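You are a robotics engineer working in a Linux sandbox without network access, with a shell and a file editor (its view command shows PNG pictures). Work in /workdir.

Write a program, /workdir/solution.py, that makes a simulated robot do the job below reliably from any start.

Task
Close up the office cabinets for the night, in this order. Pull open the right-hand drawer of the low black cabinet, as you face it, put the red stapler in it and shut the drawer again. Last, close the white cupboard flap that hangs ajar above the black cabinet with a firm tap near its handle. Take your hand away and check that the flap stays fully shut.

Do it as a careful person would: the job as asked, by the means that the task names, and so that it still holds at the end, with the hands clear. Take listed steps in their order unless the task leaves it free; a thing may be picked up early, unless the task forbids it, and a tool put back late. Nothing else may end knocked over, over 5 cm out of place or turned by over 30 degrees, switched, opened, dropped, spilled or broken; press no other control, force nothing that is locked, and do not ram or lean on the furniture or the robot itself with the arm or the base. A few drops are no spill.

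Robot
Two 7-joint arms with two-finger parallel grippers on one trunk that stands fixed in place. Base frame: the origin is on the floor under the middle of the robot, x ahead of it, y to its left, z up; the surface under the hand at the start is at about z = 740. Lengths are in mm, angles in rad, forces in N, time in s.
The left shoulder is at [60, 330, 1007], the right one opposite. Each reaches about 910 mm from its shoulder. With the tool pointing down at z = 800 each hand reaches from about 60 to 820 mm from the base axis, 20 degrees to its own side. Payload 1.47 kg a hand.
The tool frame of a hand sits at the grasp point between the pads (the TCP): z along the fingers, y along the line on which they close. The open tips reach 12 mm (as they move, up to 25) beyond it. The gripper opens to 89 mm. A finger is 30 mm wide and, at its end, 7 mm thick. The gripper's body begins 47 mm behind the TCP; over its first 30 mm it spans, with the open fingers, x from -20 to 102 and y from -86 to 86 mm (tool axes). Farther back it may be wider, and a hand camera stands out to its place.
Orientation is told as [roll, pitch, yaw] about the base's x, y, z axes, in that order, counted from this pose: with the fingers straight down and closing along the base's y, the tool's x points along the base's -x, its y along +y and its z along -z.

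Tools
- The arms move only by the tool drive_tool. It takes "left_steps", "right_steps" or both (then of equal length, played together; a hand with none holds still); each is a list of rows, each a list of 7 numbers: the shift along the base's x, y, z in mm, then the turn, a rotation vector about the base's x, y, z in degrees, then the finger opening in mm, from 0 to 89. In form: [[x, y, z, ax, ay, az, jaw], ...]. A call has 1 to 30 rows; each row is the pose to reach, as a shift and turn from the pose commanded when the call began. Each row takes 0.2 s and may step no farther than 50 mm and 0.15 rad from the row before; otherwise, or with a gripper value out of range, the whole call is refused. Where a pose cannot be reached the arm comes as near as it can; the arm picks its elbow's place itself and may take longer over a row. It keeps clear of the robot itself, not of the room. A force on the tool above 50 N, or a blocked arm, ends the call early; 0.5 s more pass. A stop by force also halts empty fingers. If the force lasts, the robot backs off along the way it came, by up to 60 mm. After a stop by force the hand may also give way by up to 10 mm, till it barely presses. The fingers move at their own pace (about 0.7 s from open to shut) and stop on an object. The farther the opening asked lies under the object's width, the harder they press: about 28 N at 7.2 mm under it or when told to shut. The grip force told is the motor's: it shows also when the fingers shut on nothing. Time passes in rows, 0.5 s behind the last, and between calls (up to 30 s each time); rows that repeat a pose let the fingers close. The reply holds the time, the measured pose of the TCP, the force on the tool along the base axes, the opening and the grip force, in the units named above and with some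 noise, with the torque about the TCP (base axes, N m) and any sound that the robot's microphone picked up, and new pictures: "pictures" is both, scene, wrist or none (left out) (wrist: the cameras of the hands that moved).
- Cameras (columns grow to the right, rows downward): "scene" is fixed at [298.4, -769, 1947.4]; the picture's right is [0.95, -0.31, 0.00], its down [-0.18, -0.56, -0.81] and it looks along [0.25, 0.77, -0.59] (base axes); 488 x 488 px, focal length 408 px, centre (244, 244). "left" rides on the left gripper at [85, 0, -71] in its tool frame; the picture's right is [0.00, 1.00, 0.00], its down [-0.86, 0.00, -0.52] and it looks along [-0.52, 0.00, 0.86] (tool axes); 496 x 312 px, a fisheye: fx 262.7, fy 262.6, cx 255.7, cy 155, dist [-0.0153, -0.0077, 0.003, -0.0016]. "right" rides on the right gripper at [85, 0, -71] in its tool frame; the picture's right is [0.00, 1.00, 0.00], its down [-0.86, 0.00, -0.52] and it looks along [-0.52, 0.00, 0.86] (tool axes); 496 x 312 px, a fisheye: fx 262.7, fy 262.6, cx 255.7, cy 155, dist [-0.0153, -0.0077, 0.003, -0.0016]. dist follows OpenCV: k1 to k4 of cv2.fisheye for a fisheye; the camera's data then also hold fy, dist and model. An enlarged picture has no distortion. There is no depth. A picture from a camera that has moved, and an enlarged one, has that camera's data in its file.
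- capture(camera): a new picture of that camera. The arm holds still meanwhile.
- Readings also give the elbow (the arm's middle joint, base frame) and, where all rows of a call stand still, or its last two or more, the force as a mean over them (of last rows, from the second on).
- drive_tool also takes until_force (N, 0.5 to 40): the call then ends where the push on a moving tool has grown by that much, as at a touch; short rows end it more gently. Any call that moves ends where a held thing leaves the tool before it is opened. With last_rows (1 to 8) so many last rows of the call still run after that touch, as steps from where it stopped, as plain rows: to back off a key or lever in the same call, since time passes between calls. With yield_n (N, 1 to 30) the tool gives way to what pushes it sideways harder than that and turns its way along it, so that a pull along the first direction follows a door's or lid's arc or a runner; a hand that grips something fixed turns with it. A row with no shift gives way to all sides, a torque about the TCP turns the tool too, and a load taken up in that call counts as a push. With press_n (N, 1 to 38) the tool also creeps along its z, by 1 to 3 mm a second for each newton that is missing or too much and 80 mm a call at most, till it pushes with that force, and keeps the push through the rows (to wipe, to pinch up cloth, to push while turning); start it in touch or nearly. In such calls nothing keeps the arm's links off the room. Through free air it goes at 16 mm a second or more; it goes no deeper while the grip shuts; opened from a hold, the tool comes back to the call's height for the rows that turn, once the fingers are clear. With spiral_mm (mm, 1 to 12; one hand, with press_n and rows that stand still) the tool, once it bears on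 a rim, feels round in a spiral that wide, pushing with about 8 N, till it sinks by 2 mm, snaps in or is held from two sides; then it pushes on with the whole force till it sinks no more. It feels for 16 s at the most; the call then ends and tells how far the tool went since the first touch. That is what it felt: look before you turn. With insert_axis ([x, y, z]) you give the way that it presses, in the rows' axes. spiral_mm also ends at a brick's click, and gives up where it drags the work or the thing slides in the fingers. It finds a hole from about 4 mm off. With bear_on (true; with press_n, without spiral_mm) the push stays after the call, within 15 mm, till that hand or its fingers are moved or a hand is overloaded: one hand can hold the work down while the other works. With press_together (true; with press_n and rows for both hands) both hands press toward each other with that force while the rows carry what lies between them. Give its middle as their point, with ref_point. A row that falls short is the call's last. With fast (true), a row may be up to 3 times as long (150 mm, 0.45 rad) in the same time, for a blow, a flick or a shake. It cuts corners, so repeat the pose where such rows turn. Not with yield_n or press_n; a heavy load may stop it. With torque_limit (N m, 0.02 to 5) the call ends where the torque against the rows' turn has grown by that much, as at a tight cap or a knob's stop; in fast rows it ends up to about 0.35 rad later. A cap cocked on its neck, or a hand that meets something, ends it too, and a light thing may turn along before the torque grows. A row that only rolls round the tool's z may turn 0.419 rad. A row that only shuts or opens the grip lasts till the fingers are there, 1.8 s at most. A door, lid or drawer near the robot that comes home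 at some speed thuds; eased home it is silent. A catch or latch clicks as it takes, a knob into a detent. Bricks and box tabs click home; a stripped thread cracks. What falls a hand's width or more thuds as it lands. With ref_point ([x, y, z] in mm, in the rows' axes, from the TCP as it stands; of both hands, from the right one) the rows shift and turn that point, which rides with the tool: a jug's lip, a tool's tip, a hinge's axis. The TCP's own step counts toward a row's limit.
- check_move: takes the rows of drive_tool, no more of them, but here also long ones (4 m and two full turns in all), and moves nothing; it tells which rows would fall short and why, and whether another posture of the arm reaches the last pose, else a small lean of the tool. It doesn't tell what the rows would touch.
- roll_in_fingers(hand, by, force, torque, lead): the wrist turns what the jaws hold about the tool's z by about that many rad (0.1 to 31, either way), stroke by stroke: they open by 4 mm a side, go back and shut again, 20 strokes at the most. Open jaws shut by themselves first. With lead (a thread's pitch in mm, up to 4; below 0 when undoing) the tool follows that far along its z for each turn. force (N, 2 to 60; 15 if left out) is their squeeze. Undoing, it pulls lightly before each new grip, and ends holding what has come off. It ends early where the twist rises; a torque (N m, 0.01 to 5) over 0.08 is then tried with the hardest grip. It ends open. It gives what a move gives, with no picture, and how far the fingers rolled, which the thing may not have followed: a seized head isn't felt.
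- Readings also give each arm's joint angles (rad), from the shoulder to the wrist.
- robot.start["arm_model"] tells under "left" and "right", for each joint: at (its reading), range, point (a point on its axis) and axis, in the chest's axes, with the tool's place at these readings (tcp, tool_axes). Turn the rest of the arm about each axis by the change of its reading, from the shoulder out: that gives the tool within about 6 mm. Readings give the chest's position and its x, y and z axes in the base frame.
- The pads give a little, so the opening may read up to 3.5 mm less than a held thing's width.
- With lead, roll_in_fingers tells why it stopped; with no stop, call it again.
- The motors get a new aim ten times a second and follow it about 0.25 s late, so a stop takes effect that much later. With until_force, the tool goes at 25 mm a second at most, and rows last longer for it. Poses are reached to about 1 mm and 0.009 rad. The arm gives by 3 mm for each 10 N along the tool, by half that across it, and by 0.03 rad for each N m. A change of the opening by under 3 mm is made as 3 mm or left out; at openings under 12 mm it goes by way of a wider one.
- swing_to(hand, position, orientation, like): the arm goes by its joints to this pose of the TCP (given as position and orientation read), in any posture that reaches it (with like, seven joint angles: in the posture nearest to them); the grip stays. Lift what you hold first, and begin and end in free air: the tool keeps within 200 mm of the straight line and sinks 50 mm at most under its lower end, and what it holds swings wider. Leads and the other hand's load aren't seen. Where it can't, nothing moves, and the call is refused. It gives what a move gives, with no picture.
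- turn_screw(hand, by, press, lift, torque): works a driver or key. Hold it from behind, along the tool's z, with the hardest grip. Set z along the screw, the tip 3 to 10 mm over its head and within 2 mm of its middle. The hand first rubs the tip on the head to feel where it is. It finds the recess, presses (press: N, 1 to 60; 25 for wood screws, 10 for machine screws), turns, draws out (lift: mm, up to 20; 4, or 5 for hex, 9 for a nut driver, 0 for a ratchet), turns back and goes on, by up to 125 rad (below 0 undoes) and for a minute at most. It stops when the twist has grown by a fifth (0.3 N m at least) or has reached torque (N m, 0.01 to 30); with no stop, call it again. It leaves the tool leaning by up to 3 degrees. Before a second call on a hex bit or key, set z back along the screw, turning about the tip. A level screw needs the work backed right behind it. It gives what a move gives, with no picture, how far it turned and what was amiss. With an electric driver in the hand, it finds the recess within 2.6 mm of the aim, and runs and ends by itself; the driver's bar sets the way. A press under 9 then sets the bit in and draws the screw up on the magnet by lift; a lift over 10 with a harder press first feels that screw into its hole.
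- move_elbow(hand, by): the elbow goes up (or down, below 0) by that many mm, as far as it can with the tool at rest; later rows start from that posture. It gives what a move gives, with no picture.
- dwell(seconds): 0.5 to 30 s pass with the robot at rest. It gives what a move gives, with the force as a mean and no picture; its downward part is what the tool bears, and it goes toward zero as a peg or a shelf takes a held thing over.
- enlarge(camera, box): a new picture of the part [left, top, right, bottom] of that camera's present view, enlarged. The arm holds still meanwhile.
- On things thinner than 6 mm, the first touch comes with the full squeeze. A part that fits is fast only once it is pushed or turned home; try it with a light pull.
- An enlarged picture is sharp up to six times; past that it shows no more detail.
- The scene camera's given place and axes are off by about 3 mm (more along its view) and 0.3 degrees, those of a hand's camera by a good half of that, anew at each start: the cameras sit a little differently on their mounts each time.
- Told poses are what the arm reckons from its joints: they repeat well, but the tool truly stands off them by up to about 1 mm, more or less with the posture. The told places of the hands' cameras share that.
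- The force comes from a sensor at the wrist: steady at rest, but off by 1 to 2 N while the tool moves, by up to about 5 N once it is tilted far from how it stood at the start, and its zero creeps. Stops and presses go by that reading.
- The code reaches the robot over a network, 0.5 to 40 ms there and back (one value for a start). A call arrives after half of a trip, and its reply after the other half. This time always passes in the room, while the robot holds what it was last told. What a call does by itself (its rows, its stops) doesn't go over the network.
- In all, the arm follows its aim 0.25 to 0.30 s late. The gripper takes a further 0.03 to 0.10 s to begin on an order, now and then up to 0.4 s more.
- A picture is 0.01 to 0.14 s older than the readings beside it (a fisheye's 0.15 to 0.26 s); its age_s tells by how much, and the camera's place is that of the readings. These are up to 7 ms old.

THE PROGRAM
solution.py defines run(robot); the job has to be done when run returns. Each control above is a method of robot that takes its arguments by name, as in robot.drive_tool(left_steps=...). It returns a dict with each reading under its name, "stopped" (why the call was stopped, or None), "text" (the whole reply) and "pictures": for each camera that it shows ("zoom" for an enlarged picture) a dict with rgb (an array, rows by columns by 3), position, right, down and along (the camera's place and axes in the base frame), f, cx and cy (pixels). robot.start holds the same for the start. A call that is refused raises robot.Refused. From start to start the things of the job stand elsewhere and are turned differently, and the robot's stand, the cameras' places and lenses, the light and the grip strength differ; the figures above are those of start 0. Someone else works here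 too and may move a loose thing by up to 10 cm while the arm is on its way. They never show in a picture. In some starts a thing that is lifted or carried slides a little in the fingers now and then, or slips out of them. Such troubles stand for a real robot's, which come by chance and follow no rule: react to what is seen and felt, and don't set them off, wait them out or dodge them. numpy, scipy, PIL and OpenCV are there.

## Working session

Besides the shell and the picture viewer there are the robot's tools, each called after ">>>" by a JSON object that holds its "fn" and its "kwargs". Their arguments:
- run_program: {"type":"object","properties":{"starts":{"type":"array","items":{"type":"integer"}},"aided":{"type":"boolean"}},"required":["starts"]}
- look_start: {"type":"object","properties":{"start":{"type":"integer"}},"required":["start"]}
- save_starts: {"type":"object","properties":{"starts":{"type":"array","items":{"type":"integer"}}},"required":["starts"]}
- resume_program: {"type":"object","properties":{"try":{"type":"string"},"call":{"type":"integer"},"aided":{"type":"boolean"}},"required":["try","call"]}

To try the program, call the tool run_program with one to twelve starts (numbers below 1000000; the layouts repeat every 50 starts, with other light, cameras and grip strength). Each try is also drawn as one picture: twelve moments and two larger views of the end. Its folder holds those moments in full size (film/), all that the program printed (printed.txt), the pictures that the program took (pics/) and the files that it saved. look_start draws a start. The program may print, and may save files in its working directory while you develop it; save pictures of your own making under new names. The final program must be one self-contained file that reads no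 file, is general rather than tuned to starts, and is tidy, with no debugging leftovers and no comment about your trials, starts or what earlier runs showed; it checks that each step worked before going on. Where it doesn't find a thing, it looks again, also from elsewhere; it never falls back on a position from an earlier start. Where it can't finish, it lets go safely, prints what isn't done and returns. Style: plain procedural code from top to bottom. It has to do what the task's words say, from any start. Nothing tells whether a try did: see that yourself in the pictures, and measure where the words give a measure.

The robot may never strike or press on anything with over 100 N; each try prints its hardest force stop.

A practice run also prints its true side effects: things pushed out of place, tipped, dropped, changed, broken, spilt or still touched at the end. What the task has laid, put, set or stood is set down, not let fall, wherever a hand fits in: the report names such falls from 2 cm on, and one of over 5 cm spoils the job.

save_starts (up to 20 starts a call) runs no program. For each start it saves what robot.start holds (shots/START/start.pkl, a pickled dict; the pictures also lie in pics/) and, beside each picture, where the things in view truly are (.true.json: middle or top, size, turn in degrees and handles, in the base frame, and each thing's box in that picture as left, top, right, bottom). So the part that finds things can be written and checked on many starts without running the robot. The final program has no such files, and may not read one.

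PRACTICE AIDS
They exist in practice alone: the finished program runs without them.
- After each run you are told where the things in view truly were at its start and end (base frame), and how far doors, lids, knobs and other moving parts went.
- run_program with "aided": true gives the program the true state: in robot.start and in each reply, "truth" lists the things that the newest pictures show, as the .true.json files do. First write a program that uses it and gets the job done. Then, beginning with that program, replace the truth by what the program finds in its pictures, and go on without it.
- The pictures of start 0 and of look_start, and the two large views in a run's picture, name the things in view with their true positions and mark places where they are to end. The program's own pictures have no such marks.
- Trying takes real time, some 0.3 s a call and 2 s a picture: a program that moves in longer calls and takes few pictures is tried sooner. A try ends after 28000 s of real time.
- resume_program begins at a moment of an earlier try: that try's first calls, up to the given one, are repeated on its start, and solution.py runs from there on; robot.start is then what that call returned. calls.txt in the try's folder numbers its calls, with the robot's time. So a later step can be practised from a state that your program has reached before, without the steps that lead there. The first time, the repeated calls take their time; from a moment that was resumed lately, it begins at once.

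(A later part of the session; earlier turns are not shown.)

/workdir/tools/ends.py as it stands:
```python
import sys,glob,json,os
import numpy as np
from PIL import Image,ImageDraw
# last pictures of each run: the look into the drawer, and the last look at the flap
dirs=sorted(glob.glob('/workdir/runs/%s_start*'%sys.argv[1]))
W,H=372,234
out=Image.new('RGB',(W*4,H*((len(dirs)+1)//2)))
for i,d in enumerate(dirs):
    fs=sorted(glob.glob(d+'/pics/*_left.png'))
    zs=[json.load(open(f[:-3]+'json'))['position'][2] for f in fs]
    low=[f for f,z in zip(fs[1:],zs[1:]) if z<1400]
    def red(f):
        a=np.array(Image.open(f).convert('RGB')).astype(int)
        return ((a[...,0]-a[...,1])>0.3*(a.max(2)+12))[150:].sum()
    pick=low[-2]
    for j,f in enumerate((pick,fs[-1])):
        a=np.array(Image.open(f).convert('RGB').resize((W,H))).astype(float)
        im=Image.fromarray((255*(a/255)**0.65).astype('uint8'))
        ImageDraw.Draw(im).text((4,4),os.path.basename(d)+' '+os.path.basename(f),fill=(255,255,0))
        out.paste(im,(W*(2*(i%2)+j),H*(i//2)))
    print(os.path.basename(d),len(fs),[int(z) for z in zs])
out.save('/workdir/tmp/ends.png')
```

>>> {"fn": "run_program", "kwargs": {"starts": [1043,1044,1045,1046,1047,1048,1049]}}

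```text
start 1043: the program ran to its end; ended at 155 s after 86 calls; force stops 0; side effects: none; picture: runs/101_start1043/film.png
truly, at the start (base frame, mm): right base drawer middle [864.0, 174.0, 841.0], slid to 0.0 (shut 0.0, open 374.0); stapler middle [827.0, 91.0, 971.0], turned -114.0 degrees; right cupboard flap middle [687.0, 285.0, 1580.0], turned to 20.0 degrees (shut 0.0, open 85.0); price list middle [544.0, 375.0, 959.0], turned 39.0 degrees; colour meter middle [442.0, -397.0, 855.0], turned -105.0 degrees; service log middle [283.0, 636.0, 961.0], turned 45.0 degrees; hole punch lever middle [710.0, 252.0, 1013.0], turned to -0.0 degrees (shut 0.0, open 16.0)
truly, at the end (base frame, mm): right base drawer middle [864.0, 174.0, 841.0], slid to 0.0 (shut 0.0, open 374.0); right cupboard flap middle [737.0, 336.0, 1571.0], turned to 0.0 degrees (shut 0.0, open 85.0); mains cable spool middle [417.0, -785.0, 925.0], turned -135.0 degrees
truly, parts that move: right base drawer slides from 0 (shut) to 374 (open) mm: 0 at the start, 0 to 296.7 on the way, 0 at the end; right cupboard flap turns from 0 (shut) to 85 (open) degrees: 20 at the start, 0 to 20 on the way, 0 at the end; hole punch lever turns from 0 (shut) to 16 (open) degrees: -0 at the start, -0 to -0 on the way, -0 at the end; stapler arm turns from 0 (shut) to 9 (open) degrees: -0 at the start, -0 to 0.5 on the way, -0 at the end; middle base drawer slides from 0 (shut) to 374 (open) mm: 0 at the start, 0 to 0 on the way, 0 at the end; right base door turns from 0 (shut) to 100 (open) degrees: 0 at the start, 0 to 0 on the way, 0 at the end
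Done: the stapler is in the shut drawer, and the flap stays shut.

start 1044: the program ran to its end; ended at 136 s after 70 calls; force stops 0; side effects: none; picture: runs/101_start1044/film.png
truly, at the start (base frame, mm): right base drawer middle [828.0, 138.0, 841.0], slid to 0.0 (shut 0.0, open 374.0); stapler middle [803.0, 79.0, 971.0], turned -57.0 degrees; right cupboard flap middle [652.0, 250.0, 1580.0], turned to 20.0 degrees (shut 0.0, open 85.0); price list middle [509.0, 339.0, 959.0], turned 39.0 degrees; service log middle [247.0, 601.0, 961.0], turned 45.0 degrees; colour meter middle [407.0, -432.0, 855.0], turned -105.0 degrees; grants binder middle [594.0, 608.0, 1112.0], turned -45.0 degrees; leases binder middle [547.0, 655.0, 1112.0], turned -45.0 degrees; hole punch lever middle [674.0, 217.0, 1013.0], turned to -0.0 degrees (shut 0.0, open 16.0); travel binder middle [501.0, 701.0, 1112.0], turned -45.0 degrees; middle base drawer middle [516.0, 451.0, 841.0], slid to 0.0 (shut 0.0, open 374.0)
truly, at the end (base frame, mm): right base drawer middle [828.0, 138.0, 841.0], slid to 0.0 (shut 0.0, open 374.0); right cupboard flap middle [702.0, 300.0, 1571.0], turned to 0.0 degrees (shut 0.0, open 85.0); colour meter middle [407.0, -432.0, 855.0], turned -105.0 degrees; mains cable spool middle [382.0, -820.0, 925.0], turned -135.0 degrees
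truly, parts that move: right base drawer slides from 0 (shut) to 374 (open) mm: 0 at the start, 0 to 299.1 on the way, 0 at the end; right cupboard flap turns from 0 (shut) to 85 (open) degrees: 20 at the start, 0 to 20 on the way, 0 at the end; hole punch lever turns from 0 (shut) to 16 (open) degrees: -0 at the start, -0 to -0 on the way, -0 at the end; middle base drawer slides from 0 (shut) to 374 (open) mm: 0 at the start, 0 to 0 on the way, 0 at the end; stapler arm turns from 0 (shut) to 9 (open) degrees: -0 at the start, -0 to -0 on the way, -0 at the end; right base door turns from 0 (shut) to 100 (open) degrees: 0 at the start, 0 to 0 on the way, 0 at the end
Done: the stapler is in the shut drawer, and the flap stays shut.

start 1045: the program ran to its end; ended at 158 s after 90 calls; force stops 1, the hardest at 50 N; side effects: none; picture: runs/101_start1045/film.png
truly, at the start (base frame, mm): right base drawer middle [899.0, 138.0, 841.0], slid to 0.0 (shut 0.0, open 374.0); stapler middle [847.0, 17.0, 971.0], turned -56.0 degrees; right cupboard flap middle [722.0, 250.0, 1580.0], turned to 20.0 degrees (shut 0.0, open 85.0); price list middle [580.0, 339.0, 959.0], turned 39.0 degrees; service log middle [318.0, 601.0, 961.0], turned 45.0 degrees; colour meter middle [477.0, -432.0, 855.0], turned -105.0 degrees
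truly, at the end (base frame, mm): right base drawer middle [899.0, 138.0, 841.0], slid to 0.0 (shut 0.0, open 374.0); right cupboard flap middle [773.0, 300.0, 1571.0], turned to 0.0 degrees (shut 0.0, open 85.0)
truly, parts that move: right base drawer slides from 0 (shut) to 374 (open) mm: 0 at the start, 0 to 296.1 on the way, 0 at the end; right cupboard flap turns from 0 (shut) to 85 (open) degrees: 20 at the start, 0 to 20 on the way, 0 at the end; stapler arm turns from 0 (shut) to 9 (open) degrees: -0 at the start, -0 to 0.6 on the way, -0 at the end; hole punch lever turns from 0 (shut) to 16 (open) degrees: -0 at the start, -0 to -0 on the way, -0 at the end; middle base drawer slides from 0 (shut) to 374 (open) mm: 0 at the start, 0 to 0 on the way, 0 at the end; right base door turns from 0 (shut) to 100 (open) degrees: 0 at the start, 0 to 0 on the way, 0 at the end
Done: the stapler is in the shut drawer, and the flap stays shut.

start 1046: the program ran to its end; ended at 119 s after 63 calls; force stops 0; side effects: none; picture: runs/101_start1046/film.png
truly, at the start (base frame, mm): right base drawer middle [864.0, 174.0, 841.0], slid to 0.0 (shut 0.0, open 374.0); stapler middle [815.0, 102.0, 971.0], turned 12.0 degrees; right cupboard flap middle [687.0, 285.0, 1580.0], turned to 20.0 degrees (shut 0.0, open 85.0); price list middle [544.0, 375.0, 959.0], turned 39.0 degrees; colour meter middle [442.0, -397.0, 855.0], turned -105.0 degrees; service log middle [283.0, 636.0, 961.0], turned 45.0 degrees; hole punch lever middle [710.0, 252.0, 1013.0], turned to -0.0 degrees (shut 0.0, open 16.0)
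truly, at the end (base frame, mm): right base drawer middle [864.0, 174.0, 841.0], slid to 0.0 (shut 0.0, open 374.0); right cupboard flap middle [737.0, 336.0, 1571.0], turned to -0.0 degrees (shut 0.0, open 85.0); mains cable spool middle [417.0, -785.0, 925.0], turned -135.0 degrees
truly, parts that move: right base drawer slides from 0 (shut) to 374 (open) mm: 0 at the start, 0 to 296.9 on the way, 0 at the end; right cupboard flap turns from 0 (shut) to 85 (open) degrees: 20 at the start, -0 to 20 on the way, -0 at the end; hole punch lever turns from 0 (shut) to 16 (open) degrees: -0 at the start, -0 to -0 on the way, -0 at the end; stapler arm turns from 0 (shut) to 9 (open) degrees: -0 at the start, -0 to -0 on the way, -0 at the end; middle base drawer slides from 0 (shut) to 374 (open) mm: 0 at the start, 0 to 0 on the way, 0 at the end; right base door turns from 0 (shut) to 100 (open) degrees: 0 at the start, 0 to 0 on the way, 0 at the end
Done: the stapler is in the shut drawer, and the flap stays shut.

start 1047: the program ran to its end; ended at 154 s after 88 calls; force stops 1, the hardest at 50 N; side effects: none; picture: runs/101_start1047/film.png
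truly, at the start (base frame, mm): right base drawer middle [899.0, 138.0, 841.0], slid to 0.0 (shut 0.0, open 374.0); stapler middle [863.0, 27.0, 971.0], turned -89.0 degrees; right cupboard flap middle [722.0, 250.0, 1580.0], turned to 20.0 degrees (shut 0.0, open 85.0); price list middle [580.0, 339.0, 959.0], turned 39.0 degrees; service log middle [318.0, 601.0, 961.0], turned 45.0 degrees; colour meter middle [477.0, -432.0, 855.0], turned -105.0 degrees
truly, at the end (base frame, mm): right base drawer middle [899.0, 138.0, 841.0], slid to -0.0 (shut 0.0, open 374.0); right cupboard flap middle [773.0, 300.0, 1571.0], turned to 0.0 degrees (shut 0.0, open 85.0)
truly, parts that move: right base drawer slides from 0 (shut) to 374 (open) mm: 0 at the start, 0 to 295.7 on the way, -0 at the end; right cupboard flap turns from 0 (shut) to 85 (open) degrees: 20 at the start, -0 to 20 on the way, 0 at the end; stapler arm turns from 0 (shut) to 9 (open) degrees: -0 at the start, -0 to 2.1 on the way, -0 at the end; hole punch lever turns from 0 (shut) to 16 (open) degrees: -0 at the start, -0 to -0 on the way, -0 at the end; middle base drawer slides from 0 (shut) to 374 (open) mm: 0 at the start, 0 to 0 on the way, 0 at the end; right base door turns from 0 (shut) to 100 (open) degrees: 0 at the start, 0 to 0 on the way, 0 at the end
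Done: the stapler is in the shut drawer, and the flap stays shut.

start 1048: the program ran to its end; ended at 124 s after 64 calls; force stops 1, the hardest at 50 N; side effects: none; picture: runs/101_start1048/film.png
truly, at the start (base frame, mm): right base drawer middle [864.0, 174.0, 841.0], slid to 0.0 (shut 0.0, open 374.0); stapler middle [819.0, 103.0, 971.0], turned -54.0 degrees; right cupboard flap middle [687.0, 285.0, 1580.0], turned to 20.0 degrees (shut 0.0, open 85.0); price list middle [544.0, 375.0, 959.0], turned 39.0 degrees; colour meter middle [442.0, -397.0, 855.0], turned -105.0 degrees; service log middle [283.0, 636.0, 961.0], turned 45.0 degrees; hole punch lever middle [710.0, 252.0, 1013.0], turned to -0.0 degrees (shut 0.0, open 16.0)
truly, at the end (base frame, mm): right base drawer middle [864.0, 174.0, 841.0], slid to 0.0 (shut 0.0, open 374.0); right cupboard flap middle [737.0, 336.0, 1571.0], turned to 0.0 degrees (shut 0.0, open 85.0); mains cable spool middle [417.0, -785.0, 925.0], turned -135.0 degrees
truly, parts that move: right base drawer slides from 0 (shut) to 374 (open) mm: 0 at the start, 0 to 295.4 on the way, 0 at the end; right cupboard flap turns from 0 (shut) to 85 (open) degrees: 20 at the start, -0 to 20 on the way, 0 at the end; hole punch lever turns from 0 (shut) to 16 (open) degrees: -0 at the start, -0 to -0 on the way, -0 at the end; stapler arm turns from 0 (shut) to 9 (open) degrees: -0 at the start, -0 to 0.2 on the way, -0 at the end; middle base drawer slides from 0 (shut) to 374 (open) mm: 0 at the start, 0 to 0 on the way, 0 at the end; right base door turns from 0 (shut) to 100 (open) degrees: 0 at the start, 0 to 0 on the way, 0 at the end
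Done: the stapler is in the shut drawer, and the flap stays shut.

start 1049: the program ran to its end; ended at 154 s after 89 calls; force stops 1, the hardest at 50 N; side effects: none; picture: runs/101_start1049/film.png
truly, at the start (base frame, mm): right base drawer middle [899.0, 138.0, 841.0], slid to 0.0 (shut 0.0, open 374.0); stapler middle [862.0, 37.0, 971.0], turned -71.0 degrees; right cupboard flap middle [722.0, 250.0, 1580.0], turned to 20.0 degrees (shut 0.0, open 85.0); price list middle [580.0, 339.0, 959.0], turned 39.0 degrees; service log middle [318.0, 601.0, 961.0], turned 45.0 degrees; colour meter middle [477.0, -432.0, 855.0], turned -105.0 degrees
truly, at the end (base frame, mm): right base drawer middle [899.0, 138.0, 841.0], slid to -0.0 (shut 0.0, open 374.0); right cupboard flap middle [773.0, 300.0, 1571.0], turned to 0.0 degrees (shut 0.0, open 85.0)
truly, parts that move: right base drawer slides from 0 (shut) to 374 (open) mm: 0 at the start, 0 to 296 on the way, -0 at the end; right cupboard flap turns from 0 (shut) to 85 (open) degrees: 20 at the start, -0 to 20 on the way, 0 at the end; stapler arm turns from 0 (shut) to 9 (open) degrees: -0 at the start, -0 to 0.5 on the way, -0 at the end; hole punch lever turns from 0 (shut) to 16 (open) degrees: -0 at the start, -0 to -0 on the way, -0 at the end; middle base drawer slides from 0 (shut) to 374 (open) mm: 0 at the start, 0 to 0 on the way, 0 at the end; right base door turns from 0 (shut) to 100 (open) degrees: 0 at the start, 0 to 0 on the way, 0 at the end
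Done: the stapler is in the shut drawer, and the flap stays shut.
```

```bash
cd /workdir && python3 tools/ends.py 100 && cp tmp/ends.png tmp/ends100.png && python3 tools/ends.py 101 && grep -l slipped runs/{097,098,099,100,101}_*/printed.txt; cmp solution.py tmp/solution_clean_v9.py && cmp solution.py runs/101_start1049/solution.py && echo same; for s in 097_start1003 097_start1007 098_start1014 098_start1020 098_start1023 099_start1025 099_start1032 099_start1033 099_start1035 100_start1038 101_start1045 101_start1047 101_start1048 101_start1049 101_start1046; do echo $s $(tail -9 runs/$s/calls.txt | awk '{printf "%s:%s ",$2,substr($4,1,3)}'); done
```

```text
100_start1036 19 [1299, 1298, 1297, 1298, 1183, 1128, 1088, 1088, 1100, 1299, 1019, 962, 917, 917, 929, 1298, 1298, 1574, 1574]
100_start1037 19 [1299, 1298, 1299, 1298, 1162, 1118, 1090, 1089, 1101, 1298, 1179, 1127, 1091, 1091, 1103, 1299, 1298, 1574, 1574]
100_start1038 19 [1299, 1298, 1298, 1298, 1152, 1107, 1080, 1080, 1091, 1299, 1180, 1127, 1088, 1088, 1100, 1299, 1299, 1574, 1574]
100_start1039 19 [1300, 1299, 1297, 1298, 1161, 1118, 1094, 1094, 1106, 1298, 1181, 1127, 1086, 1087, 1099, 1298, 1298, 1575, 1574]
100_start1040 13 [1299, 1299, 1298, 1298, 1187, 1136, 1099, 1099, 1111, 1298, 1297, 1575, 1574]
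100_start1041 13 [1299, 1297, 1298, 1298, 1163, 1105, 1060, 1060, 1072, 1297, 1298, 1574, 1574]
100_start1042 14 [1299, 1299, 1298, 1298, 1176, 1127, 1093, 1093, 1105, 1298, 1298, 1574, 1574, 1574]
101_start1043 19 [1300, 1298, 1298, 1299, 1182, 1131, 1093, 1095, 1106, 1299, 1182, 1126, 1086, 1087, 1098, 1297, 1298, 1574, 1573]
101_start1044 14 [1299, 1298, 1299, 1297, 1189, 1135, 1100, 1101, 1113, 1298, 1298, 1574, 1574, 1573]
101_start1045 19 [1299, 1299, 1298, 1299, 1187, 1141, 1110, 1111, 1123, 1298, 1187, 1135, 1099, 1099, 1110, 1298, 1297, 1574, 1574]
101_start1046 13 [1299, 1299, 1298, 1298, 1187, 1136, 1100, 1099, 1112, 1298, 1299, 1575, 1574]
101_start1047 19 [1299, 1298, 1298, 1298, 1153, 1106, 1076, 1075, 1088, 1298, 1183, 1128, 1089, 1088, 1100, 1298, 1299, 1575, 1574]
101_start1048 13 [1300, 1298, 1298, 1298, 1188, 1136, 1100, 1100, 1113, 1298, 1297, 1574, 1574]
101_start1049 19 [1299, 1298, 1298, 1298, 1177, 1130, 1100, 1100, 1112, 1298, 1187, 1136, 1099, 1100, 1111, 1298, 1299, 1575, 1575]
runs/099_start1030/printed.txt
runs/099_start1031/printed.txt
runs/099_start1034/printed.txt
runs/100_start1036/printed.txt
same
097_start1003 112.7:dwe 112.7:cap 115.2:dri 116.9:dri 118.2:dri 120.7:dwe 123.2:dri 124.2:dwe 124.2:cap
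097_start1007 147.5:dwe 147.5:cap 150.0:dri 151.6:dri 153.8:dri 156.2:dwe 158.0:dri 159.0:dwe 159.0:cap
098_start1014 181.9:dwe 181.9:cap 184.4:dri 186.1:dri 188.2:dri 190.7:dwe 192.6:dri 193.6:dwe 193.6:cap
098_start1020 111.0:dwe 111.0:cap 112.9:dri 114.6:dri 115.9:dri 118.5:dwe 121.0:dri 122.0:dwe 122.1:cap
098_start1023 112.1:dwe 112.1:cap 114.7:dri 116.3:dri 118.4:dri 120.9:dwe 122.8:dri 123.8:dwe 123.9:cap
099_start1025 178.0:dwe 178.0:cap 180.6:dri 182.2:dri 183.6:dri 186.1:dwe 188.7:dri 189.7:dwe 189.8:cap
099_start1032 141.9:cap 144.5:dri 146.1:dri 148.2:dri 149.8:dri 152.3:dwe 154.1:dri 155.1:dwe 155.1:cap
099_start1033 126.7:dwe 126.7:cap 129.2:dri 130.9:dri 133.0:dri 135.5:dwe 137.2:dri 138.2:dwe 138.2:cap
099_start1035 110.0:dwe 110.0:cap 112.6:dri 114.3:dri 115.9:dri 118.4:dwe 121.0:dri 122.1:dwe 122.1:cap
100_start1038 139.2:dwe 139.2:cap 141.1:dri 142.8:dri 144.1:dri 146.7:dwe 149.2:dri 150.2:dwe 150.3:cap
101_start1045 144.1:cap 146.7:dri 148.4:dri 150.8:dri 151.6:dri 154.1:dwe 156.7:dri 157.7:dwe 157.8:cap
101_start1047 141.4:dwe 141.4:cap 144.0:dri 145.6:dri 147.8:dri 150.2:dwe 152.8:dri 153.8:dwe 153.8:cap
101_start1048 112.9:dwe 113.0:cap 115.0:dri 116.6:dri 118.1:dri 120.7:dwe 122.6:dri 123.7:dwe 123.7:cap
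101_start1049 141.2:cap 143.7:dri 145.3:dri 146.6:dri 149.1:dwe 151.7:dri 153.2:dri 154.2:dwe 154.2:cap
101_start1046 106.8:dri 107.8:dwe 107.8:cap 110.3:dri 112.7:dri 115.2:dwe 117.7:dri 118.7:dwe 118.7:cap
```

View /workdir/tmp/ends100.png

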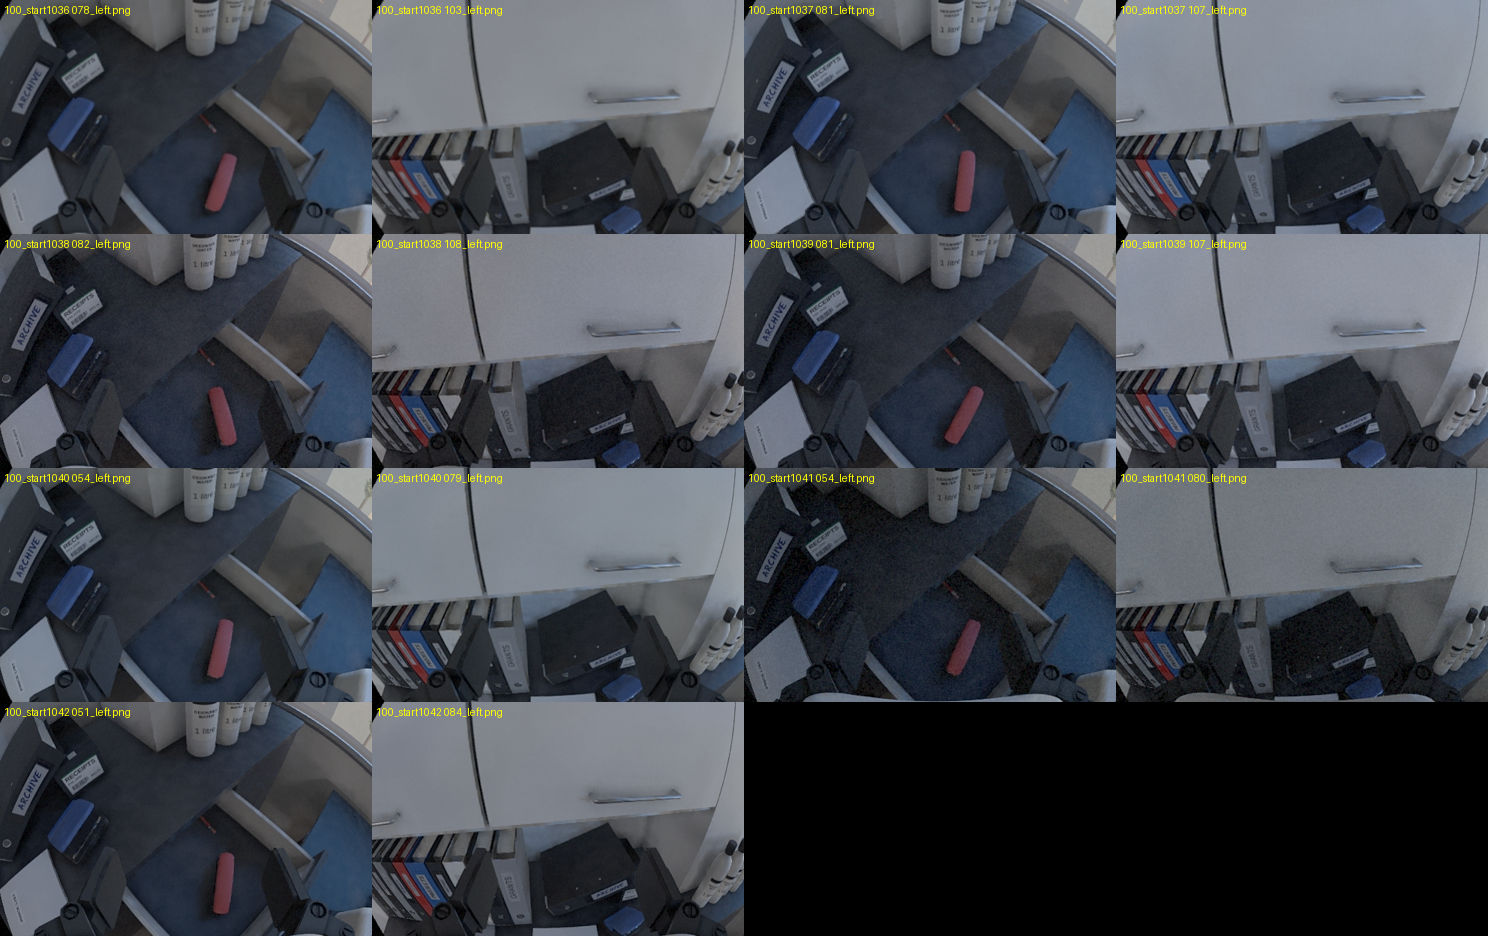

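View /workdir/tmp/ends.png

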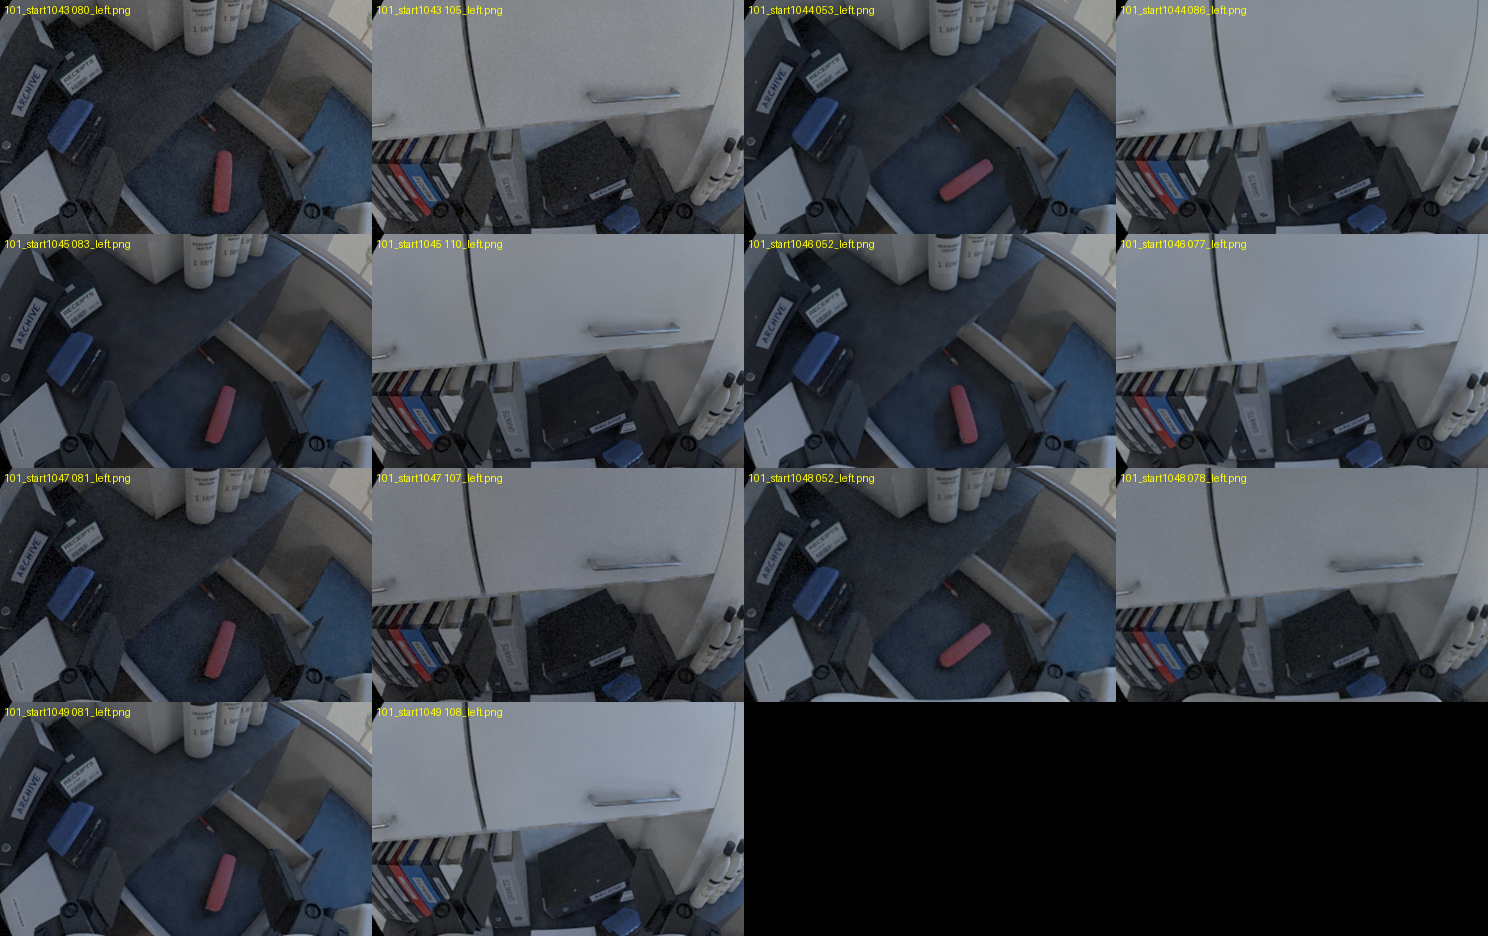

